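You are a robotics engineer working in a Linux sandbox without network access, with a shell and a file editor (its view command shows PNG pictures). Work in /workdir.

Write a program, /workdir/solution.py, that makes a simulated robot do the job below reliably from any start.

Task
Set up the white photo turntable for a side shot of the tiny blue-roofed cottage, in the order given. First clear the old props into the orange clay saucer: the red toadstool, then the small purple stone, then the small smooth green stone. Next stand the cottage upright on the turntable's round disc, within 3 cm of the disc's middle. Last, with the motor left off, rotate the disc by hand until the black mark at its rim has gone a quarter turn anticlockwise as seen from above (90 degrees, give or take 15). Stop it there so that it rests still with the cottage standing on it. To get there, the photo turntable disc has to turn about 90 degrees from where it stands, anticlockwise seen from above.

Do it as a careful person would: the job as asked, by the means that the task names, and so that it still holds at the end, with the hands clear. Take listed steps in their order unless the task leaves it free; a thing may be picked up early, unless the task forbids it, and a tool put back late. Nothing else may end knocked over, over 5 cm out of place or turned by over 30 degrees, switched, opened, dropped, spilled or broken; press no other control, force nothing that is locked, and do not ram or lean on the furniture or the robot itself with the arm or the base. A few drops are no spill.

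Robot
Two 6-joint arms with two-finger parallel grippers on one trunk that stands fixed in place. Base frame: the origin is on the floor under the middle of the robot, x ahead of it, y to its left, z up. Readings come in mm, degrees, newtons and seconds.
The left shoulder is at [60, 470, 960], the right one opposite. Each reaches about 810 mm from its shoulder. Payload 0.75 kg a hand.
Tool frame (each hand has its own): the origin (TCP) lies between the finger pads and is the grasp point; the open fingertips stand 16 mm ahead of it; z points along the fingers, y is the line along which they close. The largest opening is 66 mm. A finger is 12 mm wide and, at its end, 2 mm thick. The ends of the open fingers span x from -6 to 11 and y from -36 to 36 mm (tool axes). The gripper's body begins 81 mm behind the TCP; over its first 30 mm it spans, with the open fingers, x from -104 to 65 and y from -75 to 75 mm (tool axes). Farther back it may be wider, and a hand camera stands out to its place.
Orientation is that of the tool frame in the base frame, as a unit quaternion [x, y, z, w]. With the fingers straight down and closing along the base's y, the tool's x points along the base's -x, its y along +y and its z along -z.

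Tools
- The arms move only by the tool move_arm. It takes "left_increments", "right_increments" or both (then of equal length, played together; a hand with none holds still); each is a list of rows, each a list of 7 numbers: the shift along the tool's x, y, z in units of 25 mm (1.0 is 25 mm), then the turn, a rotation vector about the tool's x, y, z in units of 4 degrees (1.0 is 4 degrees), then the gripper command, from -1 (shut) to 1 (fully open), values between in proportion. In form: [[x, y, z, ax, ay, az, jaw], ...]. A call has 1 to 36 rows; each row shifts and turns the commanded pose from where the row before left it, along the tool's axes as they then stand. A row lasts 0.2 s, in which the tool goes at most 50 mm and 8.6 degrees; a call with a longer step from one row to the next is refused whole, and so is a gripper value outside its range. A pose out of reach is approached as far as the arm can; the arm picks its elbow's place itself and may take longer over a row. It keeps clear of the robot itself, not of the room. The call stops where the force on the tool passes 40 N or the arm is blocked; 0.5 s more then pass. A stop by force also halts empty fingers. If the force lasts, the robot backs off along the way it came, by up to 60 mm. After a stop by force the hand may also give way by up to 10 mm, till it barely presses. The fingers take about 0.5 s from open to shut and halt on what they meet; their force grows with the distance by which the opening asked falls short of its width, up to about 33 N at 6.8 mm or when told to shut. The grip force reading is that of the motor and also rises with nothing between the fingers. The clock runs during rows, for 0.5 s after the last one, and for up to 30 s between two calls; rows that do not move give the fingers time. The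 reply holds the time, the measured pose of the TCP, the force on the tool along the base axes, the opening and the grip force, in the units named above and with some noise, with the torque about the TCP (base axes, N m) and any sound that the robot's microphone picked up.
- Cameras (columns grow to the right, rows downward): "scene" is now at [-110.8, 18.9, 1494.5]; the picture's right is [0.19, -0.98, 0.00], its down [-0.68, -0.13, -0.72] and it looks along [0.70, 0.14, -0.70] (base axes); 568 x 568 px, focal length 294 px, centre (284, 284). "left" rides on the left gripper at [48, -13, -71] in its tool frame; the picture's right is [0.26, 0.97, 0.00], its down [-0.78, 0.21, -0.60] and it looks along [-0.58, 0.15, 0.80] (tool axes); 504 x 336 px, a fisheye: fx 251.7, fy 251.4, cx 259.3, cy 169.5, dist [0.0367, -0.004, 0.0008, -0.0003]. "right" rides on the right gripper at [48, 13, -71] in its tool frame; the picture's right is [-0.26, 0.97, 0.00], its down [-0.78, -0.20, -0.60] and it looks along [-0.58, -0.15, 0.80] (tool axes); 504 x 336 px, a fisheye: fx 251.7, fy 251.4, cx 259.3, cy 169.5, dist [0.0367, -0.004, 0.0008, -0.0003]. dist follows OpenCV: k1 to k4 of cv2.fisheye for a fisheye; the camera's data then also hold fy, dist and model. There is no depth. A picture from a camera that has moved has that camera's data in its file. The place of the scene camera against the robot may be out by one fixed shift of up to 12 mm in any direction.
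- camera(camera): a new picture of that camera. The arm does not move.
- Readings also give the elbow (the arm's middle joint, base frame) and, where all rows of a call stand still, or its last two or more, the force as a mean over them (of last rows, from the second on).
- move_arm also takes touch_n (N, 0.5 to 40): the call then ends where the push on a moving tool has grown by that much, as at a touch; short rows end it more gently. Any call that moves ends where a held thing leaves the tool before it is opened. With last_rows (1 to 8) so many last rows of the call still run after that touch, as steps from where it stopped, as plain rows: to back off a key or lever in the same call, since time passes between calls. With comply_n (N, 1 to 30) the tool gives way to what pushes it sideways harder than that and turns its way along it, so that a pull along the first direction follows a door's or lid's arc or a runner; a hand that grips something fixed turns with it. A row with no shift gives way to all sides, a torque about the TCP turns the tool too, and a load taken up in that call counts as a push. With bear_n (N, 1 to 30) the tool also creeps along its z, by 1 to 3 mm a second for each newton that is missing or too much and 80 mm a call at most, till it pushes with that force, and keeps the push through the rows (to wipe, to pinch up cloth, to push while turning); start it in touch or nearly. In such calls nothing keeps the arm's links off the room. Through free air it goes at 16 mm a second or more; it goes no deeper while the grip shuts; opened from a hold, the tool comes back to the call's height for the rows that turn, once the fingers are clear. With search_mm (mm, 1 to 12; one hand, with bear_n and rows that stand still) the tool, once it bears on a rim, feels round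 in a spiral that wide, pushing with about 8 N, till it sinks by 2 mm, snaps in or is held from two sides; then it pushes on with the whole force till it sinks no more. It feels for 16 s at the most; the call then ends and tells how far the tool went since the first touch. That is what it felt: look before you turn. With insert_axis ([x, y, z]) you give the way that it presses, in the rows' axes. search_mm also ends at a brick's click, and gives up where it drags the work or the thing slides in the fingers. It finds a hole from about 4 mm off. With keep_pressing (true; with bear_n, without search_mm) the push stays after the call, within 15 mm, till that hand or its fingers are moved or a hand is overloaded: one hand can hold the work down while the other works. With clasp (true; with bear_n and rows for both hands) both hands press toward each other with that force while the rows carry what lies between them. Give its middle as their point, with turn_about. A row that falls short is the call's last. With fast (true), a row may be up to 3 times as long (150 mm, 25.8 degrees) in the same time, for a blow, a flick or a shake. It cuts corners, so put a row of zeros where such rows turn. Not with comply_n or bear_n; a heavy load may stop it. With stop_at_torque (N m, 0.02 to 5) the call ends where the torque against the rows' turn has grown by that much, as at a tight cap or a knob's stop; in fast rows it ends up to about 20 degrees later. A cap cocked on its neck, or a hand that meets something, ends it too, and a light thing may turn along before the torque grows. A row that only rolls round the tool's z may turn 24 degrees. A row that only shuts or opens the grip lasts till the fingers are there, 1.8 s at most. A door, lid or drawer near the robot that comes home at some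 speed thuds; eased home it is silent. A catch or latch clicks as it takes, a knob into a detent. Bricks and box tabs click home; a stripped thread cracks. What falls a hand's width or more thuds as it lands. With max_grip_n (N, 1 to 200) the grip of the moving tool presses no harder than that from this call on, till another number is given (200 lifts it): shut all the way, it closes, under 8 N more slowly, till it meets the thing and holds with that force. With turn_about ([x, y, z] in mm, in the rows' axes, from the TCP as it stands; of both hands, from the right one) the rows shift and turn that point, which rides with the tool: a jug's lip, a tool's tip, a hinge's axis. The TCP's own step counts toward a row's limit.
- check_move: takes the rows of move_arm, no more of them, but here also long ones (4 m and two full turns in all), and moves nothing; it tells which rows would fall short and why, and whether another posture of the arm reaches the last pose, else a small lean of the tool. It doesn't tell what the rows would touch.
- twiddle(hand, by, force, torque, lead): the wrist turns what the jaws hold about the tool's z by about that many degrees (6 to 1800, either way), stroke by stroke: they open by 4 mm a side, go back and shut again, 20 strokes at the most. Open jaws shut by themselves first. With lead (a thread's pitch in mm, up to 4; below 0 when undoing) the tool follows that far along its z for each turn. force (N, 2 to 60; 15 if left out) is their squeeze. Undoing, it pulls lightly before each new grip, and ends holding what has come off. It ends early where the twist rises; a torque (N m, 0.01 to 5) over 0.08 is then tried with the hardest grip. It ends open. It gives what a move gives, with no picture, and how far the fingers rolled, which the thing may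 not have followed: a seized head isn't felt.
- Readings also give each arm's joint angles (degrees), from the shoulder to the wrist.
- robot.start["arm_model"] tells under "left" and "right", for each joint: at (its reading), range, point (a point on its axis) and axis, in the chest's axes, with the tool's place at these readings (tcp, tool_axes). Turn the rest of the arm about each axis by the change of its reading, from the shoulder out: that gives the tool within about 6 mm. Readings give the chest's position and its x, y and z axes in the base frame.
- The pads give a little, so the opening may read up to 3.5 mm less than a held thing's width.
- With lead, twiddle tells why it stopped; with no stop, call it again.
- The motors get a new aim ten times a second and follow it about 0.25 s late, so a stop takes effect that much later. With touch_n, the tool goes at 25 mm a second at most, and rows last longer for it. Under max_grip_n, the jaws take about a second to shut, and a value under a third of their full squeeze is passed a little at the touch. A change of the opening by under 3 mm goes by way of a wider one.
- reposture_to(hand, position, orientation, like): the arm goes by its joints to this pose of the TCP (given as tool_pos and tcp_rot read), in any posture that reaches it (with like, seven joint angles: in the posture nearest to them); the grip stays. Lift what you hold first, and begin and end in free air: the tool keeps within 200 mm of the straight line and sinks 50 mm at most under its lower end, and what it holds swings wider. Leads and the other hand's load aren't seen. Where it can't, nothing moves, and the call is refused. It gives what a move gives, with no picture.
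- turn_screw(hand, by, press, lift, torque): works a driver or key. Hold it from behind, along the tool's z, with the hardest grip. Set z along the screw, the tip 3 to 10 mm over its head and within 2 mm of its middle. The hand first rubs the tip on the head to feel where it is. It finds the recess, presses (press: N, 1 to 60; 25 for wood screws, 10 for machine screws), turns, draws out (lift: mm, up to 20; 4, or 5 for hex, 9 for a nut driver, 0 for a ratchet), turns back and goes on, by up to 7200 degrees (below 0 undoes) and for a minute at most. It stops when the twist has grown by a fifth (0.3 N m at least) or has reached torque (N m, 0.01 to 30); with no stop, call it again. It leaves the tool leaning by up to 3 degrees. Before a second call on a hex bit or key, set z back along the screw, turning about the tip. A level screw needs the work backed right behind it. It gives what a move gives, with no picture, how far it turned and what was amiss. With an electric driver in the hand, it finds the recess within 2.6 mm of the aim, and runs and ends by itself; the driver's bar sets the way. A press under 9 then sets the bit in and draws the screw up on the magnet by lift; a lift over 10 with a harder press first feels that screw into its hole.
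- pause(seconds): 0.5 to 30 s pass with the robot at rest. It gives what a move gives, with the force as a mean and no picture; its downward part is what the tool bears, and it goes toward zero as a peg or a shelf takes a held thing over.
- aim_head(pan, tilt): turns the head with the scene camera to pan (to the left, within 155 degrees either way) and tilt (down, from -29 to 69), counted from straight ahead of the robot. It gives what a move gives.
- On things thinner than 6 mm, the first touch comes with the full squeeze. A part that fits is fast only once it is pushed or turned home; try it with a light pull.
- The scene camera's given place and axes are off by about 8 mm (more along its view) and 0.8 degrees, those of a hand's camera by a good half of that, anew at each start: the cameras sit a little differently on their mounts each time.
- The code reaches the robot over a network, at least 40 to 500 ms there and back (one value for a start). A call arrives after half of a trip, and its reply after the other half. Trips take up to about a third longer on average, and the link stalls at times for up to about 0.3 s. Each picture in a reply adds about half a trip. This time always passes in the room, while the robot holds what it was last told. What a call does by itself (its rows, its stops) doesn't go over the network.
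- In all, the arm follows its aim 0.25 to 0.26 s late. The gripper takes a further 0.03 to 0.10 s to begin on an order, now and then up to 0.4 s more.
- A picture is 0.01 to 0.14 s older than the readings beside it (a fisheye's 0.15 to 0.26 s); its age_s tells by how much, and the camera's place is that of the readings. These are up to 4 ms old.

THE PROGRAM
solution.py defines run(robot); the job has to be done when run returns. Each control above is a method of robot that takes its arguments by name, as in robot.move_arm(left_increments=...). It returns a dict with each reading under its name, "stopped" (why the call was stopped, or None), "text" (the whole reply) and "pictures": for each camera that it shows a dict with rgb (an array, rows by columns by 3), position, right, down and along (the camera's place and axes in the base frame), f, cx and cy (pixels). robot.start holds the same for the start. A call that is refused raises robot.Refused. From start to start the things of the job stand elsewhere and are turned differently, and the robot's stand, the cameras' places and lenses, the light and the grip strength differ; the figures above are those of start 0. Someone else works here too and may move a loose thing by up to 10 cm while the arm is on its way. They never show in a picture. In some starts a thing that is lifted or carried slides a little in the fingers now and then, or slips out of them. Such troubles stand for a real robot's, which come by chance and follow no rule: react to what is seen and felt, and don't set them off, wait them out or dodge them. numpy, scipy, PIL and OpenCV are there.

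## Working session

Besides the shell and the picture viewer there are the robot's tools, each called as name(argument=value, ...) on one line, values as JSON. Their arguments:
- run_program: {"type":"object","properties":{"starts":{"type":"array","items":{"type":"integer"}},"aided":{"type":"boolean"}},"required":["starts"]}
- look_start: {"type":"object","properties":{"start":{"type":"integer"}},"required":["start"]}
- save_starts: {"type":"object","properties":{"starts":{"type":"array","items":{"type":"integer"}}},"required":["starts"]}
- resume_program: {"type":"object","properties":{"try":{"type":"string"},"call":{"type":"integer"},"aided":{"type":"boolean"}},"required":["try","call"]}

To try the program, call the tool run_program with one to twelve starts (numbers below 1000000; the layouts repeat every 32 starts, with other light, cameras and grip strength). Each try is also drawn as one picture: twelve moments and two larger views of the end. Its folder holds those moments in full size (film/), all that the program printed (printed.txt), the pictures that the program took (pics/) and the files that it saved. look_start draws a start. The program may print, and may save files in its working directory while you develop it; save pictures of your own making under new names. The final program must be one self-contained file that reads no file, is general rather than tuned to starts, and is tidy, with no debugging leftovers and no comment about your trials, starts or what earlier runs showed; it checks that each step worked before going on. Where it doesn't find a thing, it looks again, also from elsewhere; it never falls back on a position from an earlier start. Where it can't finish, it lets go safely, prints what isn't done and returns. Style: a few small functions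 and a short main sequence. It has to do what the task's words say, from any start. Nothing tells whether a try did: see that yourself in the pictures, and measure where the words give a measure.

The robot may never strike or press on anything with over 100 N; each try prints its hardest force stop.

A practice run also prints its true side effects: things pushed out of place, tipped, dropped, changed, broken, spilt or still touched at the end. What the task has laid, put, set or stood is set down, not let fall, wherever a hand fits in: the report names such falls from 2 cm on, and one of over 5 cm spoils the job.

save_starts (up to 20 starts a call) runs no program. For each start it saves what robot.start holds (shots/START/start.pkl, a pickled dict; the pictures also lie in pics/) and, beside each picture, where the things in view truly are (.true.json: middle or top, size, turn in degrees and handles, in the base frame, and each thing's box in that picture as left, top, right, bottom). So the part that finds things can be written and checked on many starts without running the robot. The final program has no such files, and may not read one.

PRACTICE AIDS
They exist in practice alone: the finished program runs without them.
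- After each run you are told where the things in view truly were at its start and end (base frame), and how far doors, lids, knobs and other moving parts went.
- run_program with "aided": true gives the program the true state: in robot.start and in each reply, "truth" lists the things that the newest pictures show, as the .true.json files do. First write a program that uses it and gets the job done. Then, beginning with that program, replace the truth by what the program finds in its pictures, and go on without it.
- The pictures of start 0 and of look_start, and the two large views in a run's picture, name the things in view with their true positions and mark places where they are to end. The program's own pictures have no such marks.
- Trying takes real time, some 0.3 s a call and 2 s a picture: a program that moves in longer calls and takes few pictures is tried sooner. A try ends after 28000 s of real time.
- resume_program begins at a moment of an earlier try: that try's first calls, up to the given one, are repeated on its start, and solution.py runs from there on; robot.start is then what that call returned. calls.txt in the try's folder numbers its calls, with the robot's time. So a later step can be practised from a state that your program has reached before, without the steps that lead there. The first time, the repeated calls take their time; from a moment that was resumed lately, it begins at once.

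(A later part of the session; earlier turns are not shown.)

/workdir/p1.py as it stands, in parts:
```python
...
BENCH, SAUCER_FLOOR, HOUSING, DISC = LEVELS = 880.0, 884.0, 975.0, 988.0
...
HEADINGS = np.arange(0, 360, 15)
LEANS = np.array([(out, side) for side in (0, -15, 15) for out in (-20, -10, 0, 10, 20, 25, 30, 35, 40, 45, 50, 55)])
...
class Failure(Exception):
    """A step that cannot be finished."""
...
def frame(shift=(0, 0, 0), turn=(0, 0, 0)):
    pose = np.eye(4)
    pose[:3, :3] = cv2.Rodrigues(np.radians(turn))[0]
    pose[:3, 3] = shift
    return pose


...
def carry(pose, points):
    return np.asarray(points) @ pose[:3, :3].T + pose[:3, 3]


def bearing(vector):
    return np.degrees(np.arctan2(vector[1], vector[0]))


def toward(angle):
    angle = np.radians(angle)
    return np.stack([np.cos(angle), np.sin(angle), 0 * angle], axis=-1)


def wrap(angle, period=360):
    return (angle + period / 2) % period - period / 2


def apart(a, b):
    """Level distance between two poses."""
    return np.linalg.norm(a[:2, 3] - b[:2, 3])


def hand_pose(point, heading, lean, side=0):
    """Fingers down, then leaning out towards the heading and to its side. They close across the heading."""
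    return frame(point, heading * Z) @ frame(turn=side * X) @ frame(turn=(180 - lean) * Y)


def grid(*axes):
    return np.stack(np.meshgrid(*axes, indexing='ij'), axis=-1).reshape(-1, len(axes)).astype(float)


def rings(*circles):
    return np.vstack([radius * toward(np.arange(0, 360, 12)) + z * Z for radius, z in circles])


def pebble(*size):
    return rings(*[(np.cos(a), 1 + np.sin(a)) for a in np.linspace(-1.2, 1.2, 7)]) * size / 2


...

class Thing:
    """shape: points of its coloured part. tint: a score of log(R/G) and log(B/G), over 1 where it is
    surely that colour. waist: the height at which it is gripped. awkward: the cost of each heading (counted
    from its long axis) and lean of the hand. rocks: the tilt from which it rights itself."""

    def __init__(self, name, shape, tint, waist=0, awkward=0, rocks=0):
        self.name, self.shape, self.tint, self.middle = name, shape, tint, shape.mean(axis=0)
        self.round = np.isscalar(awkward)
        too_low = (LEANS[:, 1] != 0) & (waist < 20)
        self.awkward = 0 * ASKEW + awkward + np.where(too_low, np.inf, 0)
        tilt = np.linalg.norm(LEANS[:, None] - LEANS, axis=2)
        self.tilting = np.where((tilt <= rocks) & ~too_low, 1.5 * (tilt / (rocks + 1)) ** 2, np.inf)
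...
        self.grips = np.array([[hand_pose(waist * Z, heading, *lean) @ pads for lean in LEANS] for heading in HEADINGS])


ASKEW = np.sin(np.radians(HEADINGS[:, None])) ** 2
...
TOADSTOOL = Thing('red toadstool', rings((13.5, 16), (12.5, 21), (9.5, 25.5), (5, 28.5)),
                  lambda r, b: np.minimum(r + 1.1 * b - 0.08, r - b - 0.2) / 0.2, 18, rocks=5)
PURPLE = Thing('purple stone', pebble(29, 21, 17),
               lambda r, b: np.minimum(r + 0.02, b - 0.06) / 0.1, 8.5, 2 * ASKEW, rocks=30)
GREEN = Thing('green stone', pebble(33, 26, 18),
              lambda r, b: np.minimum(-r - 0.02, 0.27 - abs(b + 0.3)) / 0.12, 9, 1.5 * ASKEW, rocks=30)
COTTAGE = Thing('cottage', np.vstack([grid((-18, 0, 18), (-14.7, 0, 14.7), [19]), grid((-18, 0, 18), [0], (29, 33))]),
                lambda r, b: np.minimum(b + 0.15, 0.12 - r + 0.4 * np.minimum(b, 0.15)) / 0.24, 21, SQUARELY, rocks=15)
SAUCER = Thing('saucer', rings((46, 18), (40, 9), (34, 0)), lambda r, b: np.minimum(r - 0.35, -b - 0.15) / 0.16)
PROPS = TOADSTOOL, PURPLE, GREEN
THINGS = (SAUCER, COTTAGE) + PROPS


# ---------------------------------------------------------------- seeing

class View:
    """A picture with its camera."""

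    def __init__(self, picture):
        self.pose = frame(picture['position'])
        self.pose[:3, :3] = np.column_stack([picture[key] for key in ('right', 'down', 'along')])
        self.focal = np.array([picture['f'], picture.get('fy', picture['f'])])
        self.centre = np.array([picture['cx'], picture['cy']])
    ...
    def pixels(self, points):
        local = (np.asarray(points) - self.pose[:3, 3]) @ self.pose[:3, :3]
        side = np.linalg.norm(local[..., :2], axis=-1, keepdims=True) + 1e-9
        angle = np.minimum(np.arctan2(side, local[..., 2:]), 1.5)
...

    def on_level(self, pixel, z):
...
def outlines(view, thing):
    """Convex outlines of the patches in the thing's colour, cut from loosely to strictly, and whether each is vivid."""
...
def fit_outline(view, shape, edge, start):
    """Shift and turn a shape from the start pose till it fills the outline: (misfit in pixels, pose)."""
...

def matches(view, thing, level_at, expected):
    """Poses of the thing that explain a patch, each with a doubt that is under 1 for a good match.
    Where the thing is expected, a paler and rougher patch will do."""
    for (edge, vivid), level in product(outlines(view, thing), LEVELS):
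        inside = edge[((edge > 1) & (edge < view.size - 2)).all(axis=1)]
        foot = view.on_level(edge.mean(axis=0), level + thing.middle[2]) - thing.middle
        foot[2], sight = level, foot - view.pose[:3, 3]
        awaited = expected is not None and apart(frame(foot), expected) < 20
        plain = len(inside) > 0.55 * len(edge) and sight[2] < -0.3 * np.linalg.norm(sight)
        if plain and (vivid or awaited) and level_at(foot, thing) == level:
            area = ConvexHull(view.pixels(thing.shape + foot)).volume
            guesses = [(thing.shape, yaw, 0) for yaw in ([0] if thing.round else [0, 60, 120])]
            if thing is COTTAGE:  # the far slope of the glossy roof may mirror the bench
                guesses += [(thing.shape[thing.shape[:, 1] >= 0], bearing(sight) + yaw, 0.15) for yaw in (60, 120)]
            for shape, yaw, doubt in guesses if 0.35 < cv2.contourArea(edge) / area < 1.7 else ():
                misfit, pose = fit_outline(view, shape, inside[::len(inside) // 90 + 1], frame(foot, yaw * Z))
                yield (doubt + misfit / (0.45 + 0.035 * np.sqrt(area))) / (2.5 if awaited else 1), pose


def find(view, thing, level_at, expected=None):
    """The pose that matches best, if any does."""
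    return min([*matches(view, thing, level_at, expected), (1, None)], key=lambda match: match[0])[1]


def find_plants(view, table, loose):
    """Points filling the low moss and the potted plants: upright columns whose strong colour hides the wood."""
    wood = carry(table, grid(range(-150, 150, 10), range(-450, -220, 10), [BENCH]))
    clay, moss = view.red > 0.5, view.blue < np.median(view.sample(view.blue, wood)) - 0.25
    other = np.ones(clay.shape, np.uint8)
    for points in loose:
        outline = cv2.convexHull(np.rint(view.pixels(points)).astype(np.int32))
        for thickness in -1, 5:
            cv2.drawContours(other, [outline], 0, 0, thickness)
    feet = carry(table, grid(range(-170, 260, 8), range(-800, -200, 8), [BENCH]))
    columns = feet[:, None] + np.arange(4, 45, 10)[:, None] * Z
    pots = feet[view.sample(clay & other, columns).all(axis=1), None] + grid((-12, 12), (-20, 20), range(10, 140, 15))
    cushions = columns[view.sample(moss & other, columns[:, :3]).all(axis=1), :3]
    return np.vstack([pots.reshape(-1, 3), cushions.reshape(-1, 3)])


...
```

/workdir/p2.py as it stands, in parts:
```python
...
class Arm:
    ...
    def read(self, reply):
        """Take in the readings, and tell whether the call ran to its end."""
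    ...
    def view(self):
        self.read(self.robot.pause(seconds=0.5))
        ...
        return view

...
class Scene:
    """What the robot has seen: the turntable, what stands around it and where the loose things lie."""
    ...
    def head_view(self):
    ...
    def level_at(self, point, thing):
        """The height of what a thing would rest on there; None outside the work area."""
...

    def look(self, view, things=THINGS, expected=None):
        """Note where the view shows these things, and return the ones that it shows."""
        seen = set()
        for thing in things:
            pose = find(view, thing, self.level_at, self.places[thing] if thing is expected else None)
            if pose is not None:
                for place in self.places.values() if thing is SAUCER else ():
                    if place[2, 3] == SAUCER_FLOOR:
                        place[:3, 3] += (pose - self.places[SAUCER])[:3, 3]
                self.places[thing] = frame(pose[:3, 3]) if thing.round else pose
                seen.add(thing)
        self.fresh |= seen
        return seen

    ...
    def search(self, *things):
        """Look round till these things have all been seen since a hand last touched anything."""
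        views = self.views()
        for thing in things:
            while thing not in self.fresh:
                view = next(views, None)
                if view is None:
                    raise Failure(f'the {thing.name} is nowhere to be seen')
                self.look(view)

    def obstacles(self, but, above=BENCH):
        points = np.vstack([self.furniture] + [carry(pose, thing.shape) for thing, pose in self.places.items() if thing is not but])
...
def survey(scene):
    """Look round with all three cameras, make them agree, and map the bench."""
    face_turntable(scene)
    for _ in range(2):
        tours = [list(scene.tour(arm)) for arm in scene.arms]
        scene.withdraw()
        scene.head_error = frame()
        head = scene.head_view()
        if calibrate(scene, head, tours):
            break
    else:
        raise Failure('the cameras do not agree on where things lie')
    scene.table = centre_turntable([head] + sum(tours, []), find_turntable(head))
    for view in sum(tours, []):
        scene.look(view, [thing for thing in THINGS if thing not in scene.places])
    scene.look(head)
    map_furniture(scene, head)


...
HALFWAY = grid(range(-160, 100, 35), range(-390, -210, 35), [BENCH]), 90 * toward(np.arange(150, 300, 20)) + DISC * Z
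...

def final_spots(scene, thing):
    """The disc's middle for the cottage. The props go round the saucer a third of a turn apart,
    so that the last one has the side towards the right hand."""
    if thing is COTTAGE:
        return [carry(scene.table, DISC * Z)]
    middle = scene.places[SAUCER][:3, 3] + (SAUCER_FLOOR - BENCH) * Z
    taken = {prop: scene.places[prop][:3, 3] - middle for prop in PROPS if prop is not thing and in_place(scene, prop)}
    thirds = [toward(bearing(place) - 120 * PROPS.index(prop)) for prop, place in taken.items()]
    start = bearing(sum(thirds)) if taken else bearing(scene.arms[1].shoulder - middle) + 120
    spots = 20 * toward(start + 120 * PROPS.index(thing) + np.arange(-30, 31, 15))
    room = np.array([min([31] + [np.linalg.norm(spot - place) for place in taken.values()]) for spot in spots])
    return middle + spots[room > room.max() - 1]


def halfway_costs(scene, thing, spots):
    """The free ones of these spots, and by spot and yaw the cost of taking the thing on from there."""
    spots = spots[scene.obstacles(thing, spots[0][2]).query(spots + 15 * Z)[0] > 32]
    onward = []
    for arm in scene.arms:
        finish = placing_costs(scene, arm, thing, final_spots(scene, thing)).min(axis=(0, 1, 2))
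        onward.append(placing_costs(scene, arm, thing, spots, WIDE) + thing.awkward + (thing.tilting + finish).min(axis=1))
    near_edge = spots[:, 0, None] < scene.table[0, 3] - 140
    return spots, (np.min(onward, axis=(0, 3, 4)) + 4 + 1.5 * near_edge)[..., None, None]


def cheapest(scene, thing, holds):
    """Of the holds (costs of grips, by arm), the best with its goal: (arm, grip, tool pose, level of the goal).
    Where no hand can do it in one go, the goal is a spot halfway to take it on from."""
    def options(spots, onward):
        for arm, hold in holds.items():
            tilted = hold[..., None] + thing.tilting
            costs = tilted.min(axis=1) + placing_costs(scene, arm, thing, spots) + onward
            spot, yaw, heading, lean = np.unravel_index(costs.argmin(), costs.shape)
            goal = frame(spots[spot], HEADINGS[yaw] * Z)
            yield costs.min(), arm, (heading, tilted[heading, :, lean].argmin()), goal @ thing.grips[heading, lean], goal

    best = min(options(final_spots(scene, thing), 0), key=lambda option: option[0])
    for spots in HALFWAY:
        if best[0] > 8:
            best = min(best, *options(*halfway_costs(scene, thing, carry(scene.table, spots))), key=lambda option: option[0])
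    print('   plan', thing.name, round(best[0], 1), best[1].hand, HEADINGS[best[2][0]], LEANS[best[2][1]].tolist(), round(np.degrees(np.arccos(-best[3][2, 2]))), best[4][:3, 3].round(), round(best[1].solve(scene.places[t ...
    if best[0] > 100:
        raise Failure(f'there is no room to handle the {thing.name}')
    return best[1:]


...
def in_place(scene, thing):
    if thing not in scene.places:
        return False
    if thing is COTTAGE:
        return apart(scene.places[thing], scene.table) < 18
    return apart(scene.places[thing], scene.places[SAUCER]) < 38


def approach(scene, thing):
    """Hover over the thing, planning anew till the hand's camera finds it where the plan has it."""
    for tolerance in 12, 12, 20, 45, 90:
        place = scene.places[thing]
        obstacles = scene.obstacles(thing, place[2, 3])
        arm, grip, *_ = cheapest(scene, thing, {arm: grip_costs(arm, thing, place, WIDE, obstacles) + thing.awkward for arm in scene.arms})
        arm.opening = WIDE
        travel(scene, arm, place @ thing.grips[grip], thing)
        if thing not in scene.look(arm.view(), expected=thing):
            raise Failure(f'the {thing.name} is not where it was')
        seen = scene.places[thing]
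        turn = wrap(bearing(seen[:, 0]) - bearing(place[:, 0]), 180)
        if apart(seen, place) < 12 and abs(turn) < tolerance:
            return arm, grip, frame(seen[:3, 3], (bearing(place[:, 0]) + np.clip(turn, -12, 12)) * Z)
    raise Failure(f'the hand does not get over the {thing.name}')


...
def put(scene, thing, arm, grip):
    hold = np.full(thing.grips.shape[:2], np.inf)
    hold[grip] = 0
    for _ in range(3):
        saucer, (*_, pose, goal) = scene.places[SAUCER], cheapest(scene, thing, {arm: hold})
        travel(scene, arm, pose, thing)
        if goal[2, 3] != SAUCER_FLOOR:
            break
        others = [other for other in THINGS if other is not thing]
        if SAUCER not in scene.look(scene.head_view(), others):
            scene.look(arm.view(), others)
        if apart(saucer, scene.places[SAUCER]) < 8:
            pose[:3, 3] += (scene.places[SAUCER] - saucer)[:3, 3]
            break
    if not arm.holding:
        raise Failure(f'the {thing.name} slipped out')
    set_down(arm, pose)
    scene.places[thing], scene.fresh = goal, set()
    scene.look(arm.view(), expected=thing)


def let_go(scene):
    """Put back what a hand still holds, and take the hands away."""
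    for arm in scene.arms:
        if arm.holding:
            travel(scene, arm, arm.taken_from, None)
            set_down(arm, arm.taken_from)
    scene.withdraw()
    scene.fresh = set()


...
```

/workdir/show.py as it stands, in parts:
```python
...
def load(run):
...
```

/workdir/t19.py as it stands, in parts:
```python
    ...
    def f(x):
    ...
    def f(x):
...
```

```bash
cd /workdir && cp p1.py old/p1_c.py && cp p2.py old/p2_c.py && python - <<'EOF'
s=open('p1.py').read()
a=s.index("class Thing");b=s.index("# ---------------------------------------------------------------- seeing")
s=s[:a]+'''class Thing:
    """shape: points of its coloured part. tint: a score of log(R/G) and log(B/G), over 1 where it is
    surely that colour. waist: the height at which it is gripped. awkward: the cost of each heading (counted
    from its long axis) and lean of the hand. rocks: the tilt from which it rights itself.
    guise: another shape that it may show. tilt: how far it has fallen over, towards its +x."""

    def __init__(self, name, shape, tint, waist=0, awkward=0, rocks=0, guise=None, tilt=0):
        self.name, self.shape, self.tint, self.waist, self.tilt = name, shape, tint, waist, tilt
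        self.middle, self.round = shape.mean(axis=0), np.isscalar(awkward)
        self.guesses = [(shape, yaw, 0) for yaw in ([0] if self.round else (0, 90, 180, 270) if tilt else (30, 90, 150))]
        self.guesses += [(guise, yaw, 0.2) for yaw in ((60, 180, 300) if self.round else (60, 120)) if guise is not None]
        too_low = (LEANS[:, 1] != 0) & (waist < 20)
        self.awkward = 0 * ASKEW + awkward + np.where(too_low, np.inf, 0)
        # The cost of going from one lean to another: leaving the thing as it lies, or upright.
        upturn = tilt * toward(HEADINGS)[:, None, None, :2]
        askance = [np.linalg.norm(LEANS - LEANS[:, None] - turn, axis=-1) / (rocks + 1) for turn in (0, upturn)]
        self.keeping, self.righting = [np.where((off < 1) & ~too_low, 1.5 * off ** 2, np.inf) for off in askance]
        pads = frame((-3.5, 0, min(-4, waist - 18.5)))
        self.grips = np.array([[hand_pose(waist * Z, heading, *lean) @ pads for lean in LEANS] for heading in HEADINGS])


def toppled(shape, waist, tilt, yaw=0):
    """The shape tipped over about its waist and lying on the floor, and the waist's height then."""
    shape = carry(frame(turn=tilt * Y) @ frame(-waist * Z, yaw * Z), shape)
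    return shape - shape[:, 2].min() * Z, -shape[:, 2].min()


ASKEW = np.sin(np.radians(HEADINGS[:, None])) ** 2
SQUARELY = (wrap(HEADINGS[:, None], 90) / 8) ** 2 + ASKEW * (1 + 0.6 * abs(LEANS[:, 1]))
CAP = rings((13.5, 16), (12.5, 21), (9.5, 25.5), (5, 28.5))
ROOF = np.vstack([grid((-18, 0, 18), (-14.7, 0, 14.7), [19]), grid((-18, 0, 18), [0], (29, 33))])
TOADSTOOL = Thing('red toadstool', CAP, lambda r, b: np.minimum(r + 1.1 * b - 0.08, r - b - 0.2) / 0.2,
                  waist=18, rocks=5, guise=toppled(CAP, 20, 80)[0])
PURPLE = Thing('purple stone', pebble(29, 21, 17), lambda r, b: np.minimum(r + 0.02, b - 0.06) / 0.1,
               waist=8.5, awkward=2 * ASKEW, rocks=30)
GREEN = Thing('green stone', pebble(33, 26, 18), lambda r, b: np.minimum(-r - 0.02, 0.27 - abs(b + 0.3)) / 0.12,
              waist=9, awkward=1.5 * ASKEW, rocks=30)
COTTAGE = Thing('cottage', ROOF, lambda r, b: np.minimum(b + 0.15, 0.12 - r + 0.4 * np.minimum(b, 0.15)) / 0.24,
                waist=21, awkward=SQUARELY, rocks=15, guise=ROOF[ROOF[:, 1] >= 0])
FALLEN = [Thing('fallen cottage', shape, COTTAGE.tint, waist, SQUARELY, rocks=28, tilt=83)
          for shape, waist in (toppled(ROOF, COTTAGE.waist, 83, yaw) for yaw in (0, 90))]
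SAUCER = Thing('saucer', rings((46, 18), (40, 9), (34, 0)), lambda r, b: np.minimum(r - 0.35, -b - 0.15) / 0.16)
PROPS = TOADSTOOL, PURPLE, GREEN
THINGS = (SAUCER, COTTAGE) + PROPS


'''+s[b:]
a=s.index("def matches");b=s.index("def find(")
s=s[:a]+'''def matches(view, thing, level_at, expected=None):
    """Poses of the thing that explain a patch, each with a doubt that is under 1 for a good match.
    Where the thing is expected, a paler and rougher patch will do."""
    for (edge, vivid), level in product(outlines(view, thing), LEVELS):
        inside = edge[((edge > 1) & (edge < view.size - 2)).all(axis=1)]
        foot = view.on_level(edge.mean(axis=0), level + thing.middle[2])
        foot[2], sight = level, foot - view.pose[:3, 3]
        awaited = expected is not None and apart(frame(foot), expected) < 20
        plain = len(inside) > 0.55 * len(edge) and sight[2] < -0.27 * np.linalg.norm(sight)
        if plain and (vivid or awaited) and level_at(foot, thing) == level:
            area = ConvexHull(view.pixels((ROOF if thing.tilt else thing.shape) + foot)).volume
            for shape, yaw, doubt in thing.guesses if 0.35 < cv2.contourArea(edge) / area < 1.7 else ():
                misfit, pose = fit_outline(view, shape, inside[::len(inside) // 90 + 1], frame(foot, (bearing(sight) + yaw) * Z))
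                if not (awaited and thing.tilt and pose[:, 0] @ expected[:, 0] < 0):
                    yield (doubt + misfit / (0.45 + 0.035 * np.sqrt(area))) / (2.5 if awaited else 1), pose


'''+s[b:]
open('p1.py','w').write(s)

s=open('p2.py').read()
s=s.replace('''    def look(self, view, things=THINGS, expected=None):
        """Note where the view shows these things, and return the ones that it shows."""
        seen = set()
        for thing in things:
            pose = find(view, thing, self.level_at, self.places[thing] if thing is expected else None)
''','''    def look(self, view, *things, expected=None):
        """Note where the view shows these things, or all known ones, and return the ones that it shows."""
        seen = set()
        for thing in things or self.places:
            pose = find(view, thing, self.level_at, self.places[thing] if thing is expected or thing.tilt else None)
''')
s=s.replace('''                self.look(view)

    def obstacles''','''                self.look(view, *{**self.places, thing: None})

    def examine_cottage(self):
        """Whether it stands or has fallen: the form and the pose on which the views from all sides agree best."""
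        views, votes = list(self.views()), [(0.7, None, None)]
        for form in COTTAGE, *FALLEN:
            self.places.pop(form, None)
            votes += [(support, form, pose) for support, pose in agreed_matches(views, form, self.level_at)]
        print('   votes', [round(max([v[0] for v in votes if v[1] is f], default=0), 1) for f in (COTTAGE, *FALLEN)])  # DEV
        _, form, pose = max(votes, key=lambda vote: vote[0])
        if form is None:
            raise Failure('the cottage is nowhere to be seen')
        self.places[form] = pose
        self.fresh.add(form)
        return form

    def obstacles''')
s=s.replace('''    for view in sum(tours, []):
        scene.look(view, [thing for thing in THINGS if thing not in scene.places])
    scene.look(head)
''','''    for thing in THINGS:
        if not any(scene.look(view, thing) for view in [head] + sum(tours, [])):
            scene.search(thing)
''')
s=s.replace('''    if thing is COTTAGE:
        return [carry(scene.table, DISC * Z)]
''','''    if thing is COTTAGE:
        return [carry(scene.table, DISC * Z)]
    if thing.tilt:
        spots = HALFWAY[0] if scene.places[thing][2, 3] < HOUSING else np.vstack([DISC * Z, HALFWAY[1]])
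        return free_spots(scene, thing, spots) + (COTTAGE.waist - thing.waist) * Z
''')
s=s.replace('''"""The disc's middle for the cottage. The props go round the saucer a third of a turn apart,
    so that the last one has the side towards the right hand."""''','''"""The disc's middle for the cottage; a fallen one is stood up wherever there is room. The props go
    round the saucer a third of a turn apart, so that the last one has the side towards the right hand."""''')
s=s.replace('''def final_spots(''','''def free_spots(scene, thing, spots):
    spots = carry(scene.table, spots)
    return spots[scene.obstacles(thing, spots[0][2]).query(spots + 15 * Z)[0] > 32]


def final_spots(''')
s=s.replace('''    spots = spots[scene.obstacles(thing, spots[0][2]).query(spots + 15 * Z)[0] > 32]
    onward = []
''','''    spots, onward = free_spots(scene, thing, spots), []
''')
s=s.replace("(thing.tilting + finish).min(axis=1)","(thing.righting + finish).min(axis=-1)")
s=s.replace("def options(spots, onward):","def options(spots, onward, tilting):").replace("hold[..., None] + thing.tilting","hold[..., None] + tilting")
s=s.replace("options(final_spots(scene, thing), 0)","options(final_spots(scene, thing), 0, thing.righting)")
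s=s.replace("*options(*halfway_costs(scene, thing, carry(scene.table, spots)))","*options(*halfway_costs(scene, thing, spots), thing.keeping)")
s=s.replace('''    if thing not in scene.places:
        return False
    if thing is COTTAGE:
        return apart(scene.places[thing], scene.table) < 18
    return apart(scene.places[thing], scene.places[SAUCER]) < 38
''','''    if thing in PROPS:
        return apart(scene.places[thing], scene.places[SAUCER]) < 38
    return thing is COTTAGE and apart(scene.places[thing], scene.table) < 18
''')
s=s.replace('''        others = [other for other in THINGS if other is not thing]
        if SAUCER not in scene.look(scene.head_view(), others):
            scene.look(arm.view(), others)
''','''        if not scene.look(scene.head_view(), SAUCER):
            scene.look(arm.view(), SAUCER)
''')
s=s.replace('''            let_go(scene)
    raise Failure(f'the {thing.name} could''','''            let_go(scene)
        if thing not in PROPS:
            thing = scene.examine_cottage()
    raise Failure(f'the {thing.name} could''')
open('p2.py','w').write(s)
s=open('p1.py').read()
s=s.replace('''def find_plants(''','''def agreed_matches(views, thing, level_at):
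    """All the matches in these views, each with the support that it has from all of them."""
    found = [(seen_in, doubt, pose) for seen_in, view in enumerate(views) for doubt, pose in matches(view, thing, level_at)]
    seen_in, doubts, x, y, yaws = np.reshape([(*rest, *pose[:2, 3], bearing(pose[:, 0])) for *rest, pose in found], (-1, 5)).T
    for _, _, pose in found:
        turned = wrap(yaws - bearing(pose[:, 0]), 360 if thing.tilt else 180)
        votes = 1.3 - doubts - (np.hypot(x - pose[0, 3], y - pose[1, 3]) / 7) ** 2 - (turned / 40) ** 2
        yield sum(votes[seen_in == view].max(initial=0) for view in range(len(views))), pose


def find_plants(''')
open('p1.py','w').write(s)
EOF
cat > t28.py <<'EOF'
from t19 import *
import time
for a in sys.argv[1:]:
    run,i0=a.split(':');i0=int(i0);d,V=load(run)
    class R: start=d['start']
    sc=Scene(R);sc.table=d['table'];T=V[i0+3].T['tiny cottage'];sc.views=lambda:V[i0:i0+12];t=time.time()
    print(run,T['centre'],T['yaw'],T['tilt'],end='');f=sc.examine_cottage();p=sc.places[f]
    print('       ',f.name,p[:3,3],round(bearing(p[:,0])),round(time.time()-t))
EOF
(python t28.py 014_start{129,130,131,134,140,141,155,159}:3 > /tmp/o1.txt &) ; python t28.py 015_start160:22 015_start169:21 015_start166:22 010_start95:33 013_start{100,108,114,119}:3; sleep 5; cat /tmp/o1.txt
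```

```text
015_start160 [444.0, 20.0, 895.0] 4.0 84   votes [np.float64(3.2), np.float64(2.0), np.float64(5.2)]
        fallen cottage [450.5  21.7 880. ] -82 6
015_start169 [347.0, 22.0, 895.0] -1.0 84   votes [np.float64(2.1), np.float64(1.0), np.float64(4.0)]
        fallen cottage [347.6  19.9 880. ] -87 5
015_start166 [507.0, 125.0, 902.0] 1.0 21   votes [np.float64(4.5), np.float64(1.5), np.float64(1.5)]
        cottage [506.2 128.1 880. ] -179 9
010_start95 [640.0, -244.0, 895.0] -165.0 81   votes [np.float64(0.5), np.float64(0.7), np.float64(0.7)]
        fallen cottage [ 631.7 -243.5  880. ] -77 2
013_start100 [533.0, 109.0, 898.0] -40.0 0   votes [np.float64(5.8), np.float64(0.8), np.float64(3.5)]
        cottage [530.4 112.5 880. ] 141 11
013_start108 [585.0, 84.0, 898.0] -114.0 0   votes [np.float64(4.3), np.float64(0.8), np.float64(2.2)]
        cottage [587.2  83.8 880. ] 66 7
013_start114 [507.0, -135.0, 898.0] 99.0 0   votes [np.float64(7.5), np.float64(0.8), np.float64(5.5)]
        cottage [ 503.1 -140.5  880. ] 101 11
013_start119 [683.0, -83.0, 898.0] 22.0 0   votes [np.float64(6.7), np.float64(2.4), np.float64(2.3)]
        cottage [683.6 -80.9 880. ] 23 10
```

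```bash
cd /workdir && sleep 20; cat /tmp/o1.txt | sed 's/np.float64//g'; python t28.py 010_start95:45 010_start95:50 010_start95:60 | sed 's/np.float64//g';  python show.py 010_start95 40 41 42 43 44 45 33 37 38
```

```text
014_start129 [511.0, -27.0, 898.0] -139.0 0   votes [(6.7), (1.7), (2.8)]
        cottage [508.9 -26.  880. ] 40 9
014_start130 [510.0, -126.0, 898.0] -133.0 0   votes [(7.6), (1.5), (2.4)]
        cottage [ 508.4 -121.4  880. ] 48 12
014_start131 [456.0, -143.0, 898.0] 33.0 0   votes [(3.9), (1.2), (1.9)]
        cottage [ 460.6 -143.2  880. ] 33 7
014_start134 [551.0, 30.0, 898.0] -142.0 0   votes [(8.0), (2.3), (3.0)]
        cottage [550.4  33.5 880. ] 39 12
014_start140 [585.0, 84.0, 898.0] -114.0 0   votes [(5.6), (0.8), (2.9)]
        cottage [584.9  82.4 880. ] 68 8
014_start141 [556.0, -287.0, 898.0] -29.0 0   votes [(8.2), (1.6), (3.0)]
        cottage [ 550.7 -293.3  880. ] -31 12
014_start155 [472.0, 18.0, 898.0] -4.0 0   votes [(5.6), (1.1), (2.1)]
        cottage [471.8  15.  880. ] 177 9
014_start159 [632.0, -213.0, 898.0] -175.0 0   votes [(6.3), (1.6), (1.6)]
        cottage [ 626.8 -213.2  880. ] -174 9
010_start95 [640.0, -244.0, 895.0] -165.0 81   votes [(0.4), (0.4), (0.5)]Traceback (most recent call last):
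  File "/workdir/t28.py", line 7, in <module>
    print(run,T['centre'],T['yaw'],T['tilt'],end='');f=sc.examine_cottage();p=sc.places[f]
                                                       ~~~~~~~~~~~~~~~~~~^^
  File "/workdir/p2.py", line 261, in examine_cottage
    raise Failure('the cottage is nowhere to be seen')
p1.Failure: the cottage is nowhere to be seen
```

View /workdir/v/a.png

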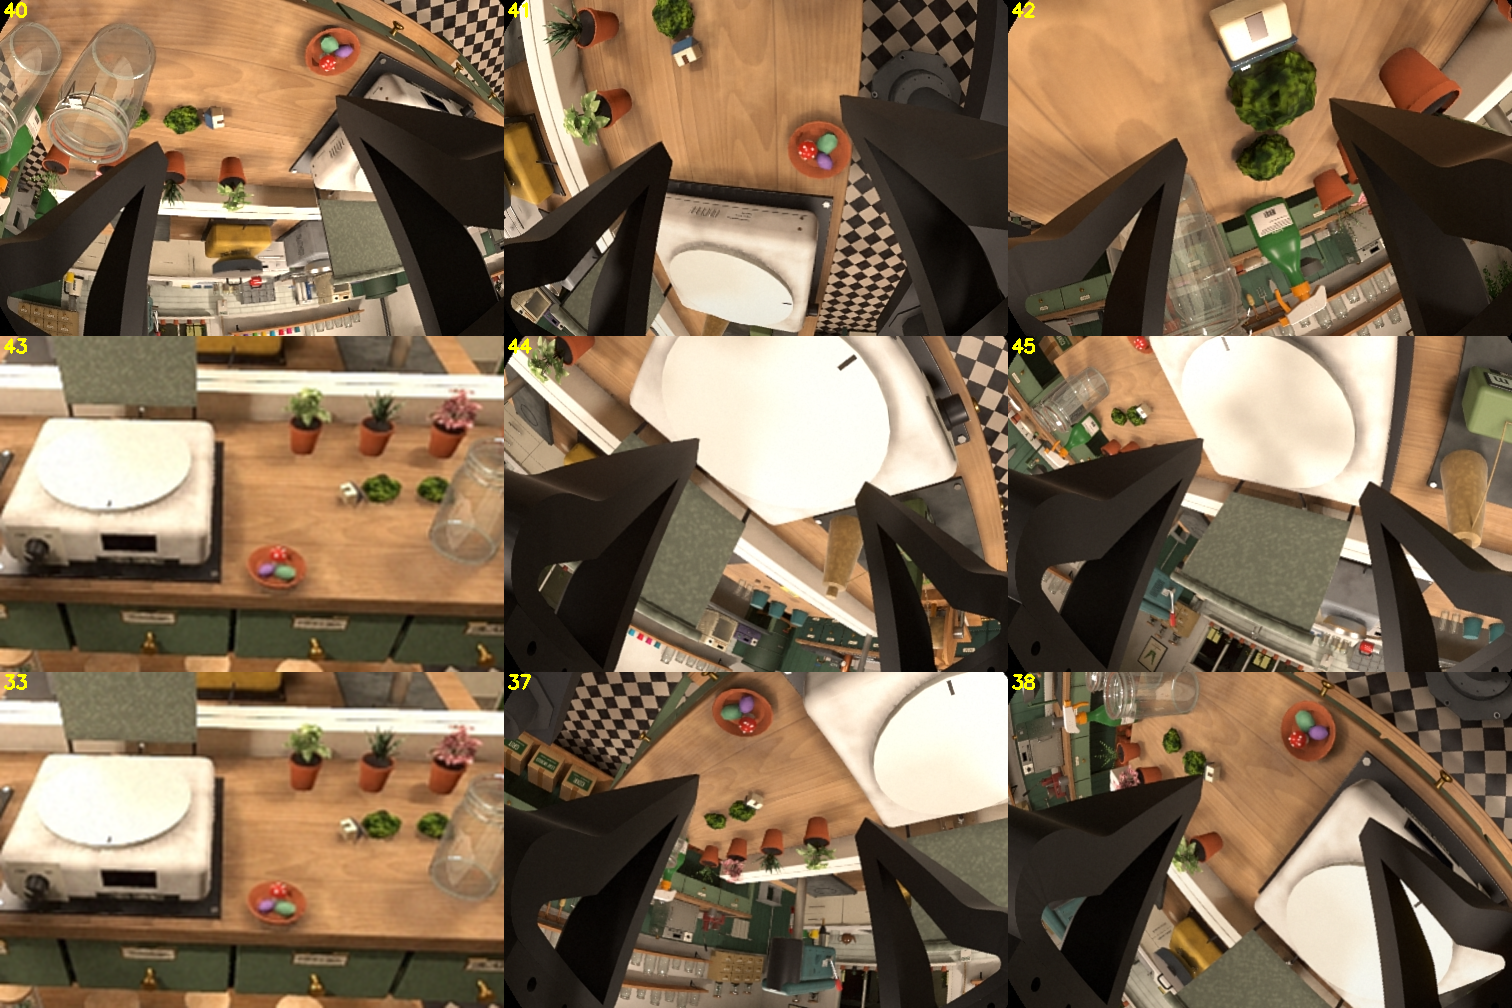

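```bash
cd /workdir && python - <<'EOF'
s=open('p1.py').read()
a=s.index("            area = ConvexHull(view.pixels((ROOF");b=s.index("def find(")
s=s[:a]+'''            for shape, yaw, doubt in thing.guesses:
                guess, area = frame(foot, (bearing(sight) + yaw) * Z), cv2.contourArea(edge)
                if 0.4 < area / ConvexHull(view.pixels(carry(guess, shape))).volume < 1.8:
                    misfit, pose = fit_outline(view, shape, inside[::len(inside) // 90 + 1], guess)
                    if not (awaited and thing.tilt and pose[:, 0] @ expected[:, 0] < 0):
                        yield (doubt + misfit / (0.45 + 0.04 * np.sqrt(area))) / (2.5 if awaited else 1), pose


'''+s[b:]
open('p1.py','w').write(s)
s=open('p2.py').read()
s=s.replace('''        if thing not in scene.look(arm.view(), expected=thing):
            raise Failure(f'the {thing.name} is not where it was')''','''        if thing not in scene.look(arm.view(), expected=thing) and not thing.tilt:  # a fallen cottage may hide its roof
            raise Failure(f'the {thing.name} is not where it was')''')
open('p2.py','w').write(s)
EOF
(python t25.py 2 3 4 0 > /tmp/o1.txt; cp v/a.png v/b.png) & time python t25.py 1;  python t28.py 015_start160:22 015_start169:21 013_start114:3 | sed 's/np.float64//g'; wait; cat /tmp/o1.txt; cat t6.py
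```

```text
cottage good 328 bad 0 hover 47 / 47 err [2.4 4.  0.8] [ 6.  14.9  2.3]
015_start160 [444.0, 20.0, 895.0] 4.0 84   votes [(3.1), (1.8), (4.9)]
        fallen cottage [450.5  21.7 880. ] -82 8
015_start169 [347.0, 22.0, 895.0] -1.0 84   votes [(2.4), (0.9), (3.8)]
        fallen cottage [347.6  19.9 880. ] -87 5
013_start114 [507.0, -135.0, 898.0] 99.0 0   votes [(7.3), (0.8), (5.2)]
        cottage [ 503.1 -140.5  880. ] 101 10
red toadstool good 336 bad 2 hover 38 / 39 err [ 2.2  4.2 44.6] [ 6.2 13.5 86.4]
purple stone good 329 bad 1 hover 41 / 41 err [2.4 4.1 8.5] [ 6.1 14.3 31.8]
green stone good 323 bad 0 hover 27 / 27 err [2.7 3.5 7.4] [ 7.1 11.8 20.6]
saucer good 319 bad 0 hover 37 / 37 err [ 2.3  3.5 49.6] [ 8.  12.5 89.6]
from p2 import *
import pickle,types,time,sys
from tab2 import truth
N={TOADSTOOL:'clay toadstool',PURPLE:'tumbled amethyst',GREEN:'tumbled jade',COTTAGE:'tiny cottage',SAUCER:'clay saucer'}
def mk(s):
    st=pickle.load(open(f'shots/{s}/start.pkl','rb'));T=truth(s);sc=Scene(types.SimpleNamespace(start=st))
    C=np.array(T['turntable disc'][0]['top'])*[1,1,0];sc.table=frame(C)
    for t,n in N.items(): e=T[n][0];sc.places[t]=frame((*e['centre'][:2],e['foot_top_z'][0]),0*Z if t.round else e['yaw']*Z)
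    import p2
    jy=max([j['centre'][1] for j in T.get('clip jar',[])] or [C[1]-580])
    p2.find_jars=lambda v,t:[(C[0]-60,jy-d,BENCH)+rings(*grid((18,36,55),range(0,181,10))) for d in(0,160)]
    p2.find_plants=lambda v,t,l:np.vstack([C+(215,y,BENCH)+rings(*grid((10,28),range(0,60,10)),*grid((15,30,45),range(55,140,15))) for y in(-320,-440,-560)]+[C+(60,-470,BENCH)+rings(*grid((15,32),(10,25)))])
    map_furniture(sc,None);return sc
if __name__=='__main__':
  for s in range(int(sys.argv[1]),32,2):
    sc=mk(s);t0=time.time();out='%2d'%s
    import p2;p2.print=lambda *a:L.append(a);L=[]
    for t in PROPS+(COTTAGE,):
        out+='|'
        for k in range(3):
            if in_place(sc,t): break
            ob=sc.obstacles(t,sc.places[t][2,3])
            try: arm,g,_,goal=cheapest(sc,t,{a:grip_costs(a,t,sc.places[t],WIDE,ob)+t.awkward for a in sc.arms})
            except Failure: out+='FAIL';break
            sc.places[t]=goal;a=L[-1];out+='%4.1f%s %3d %2d%s%2d e%2d/%2d '%(a[2],a[3][0],a[4]%180,a[5][0],'/+-'[np.sign(a[5][1])],a[6],a[8],a[9])
    print(out,' t%.0f'%(time.time()-t0),flush=True)
real	2m20.122s
user	2m11.438s
sys	0m1.910s
```

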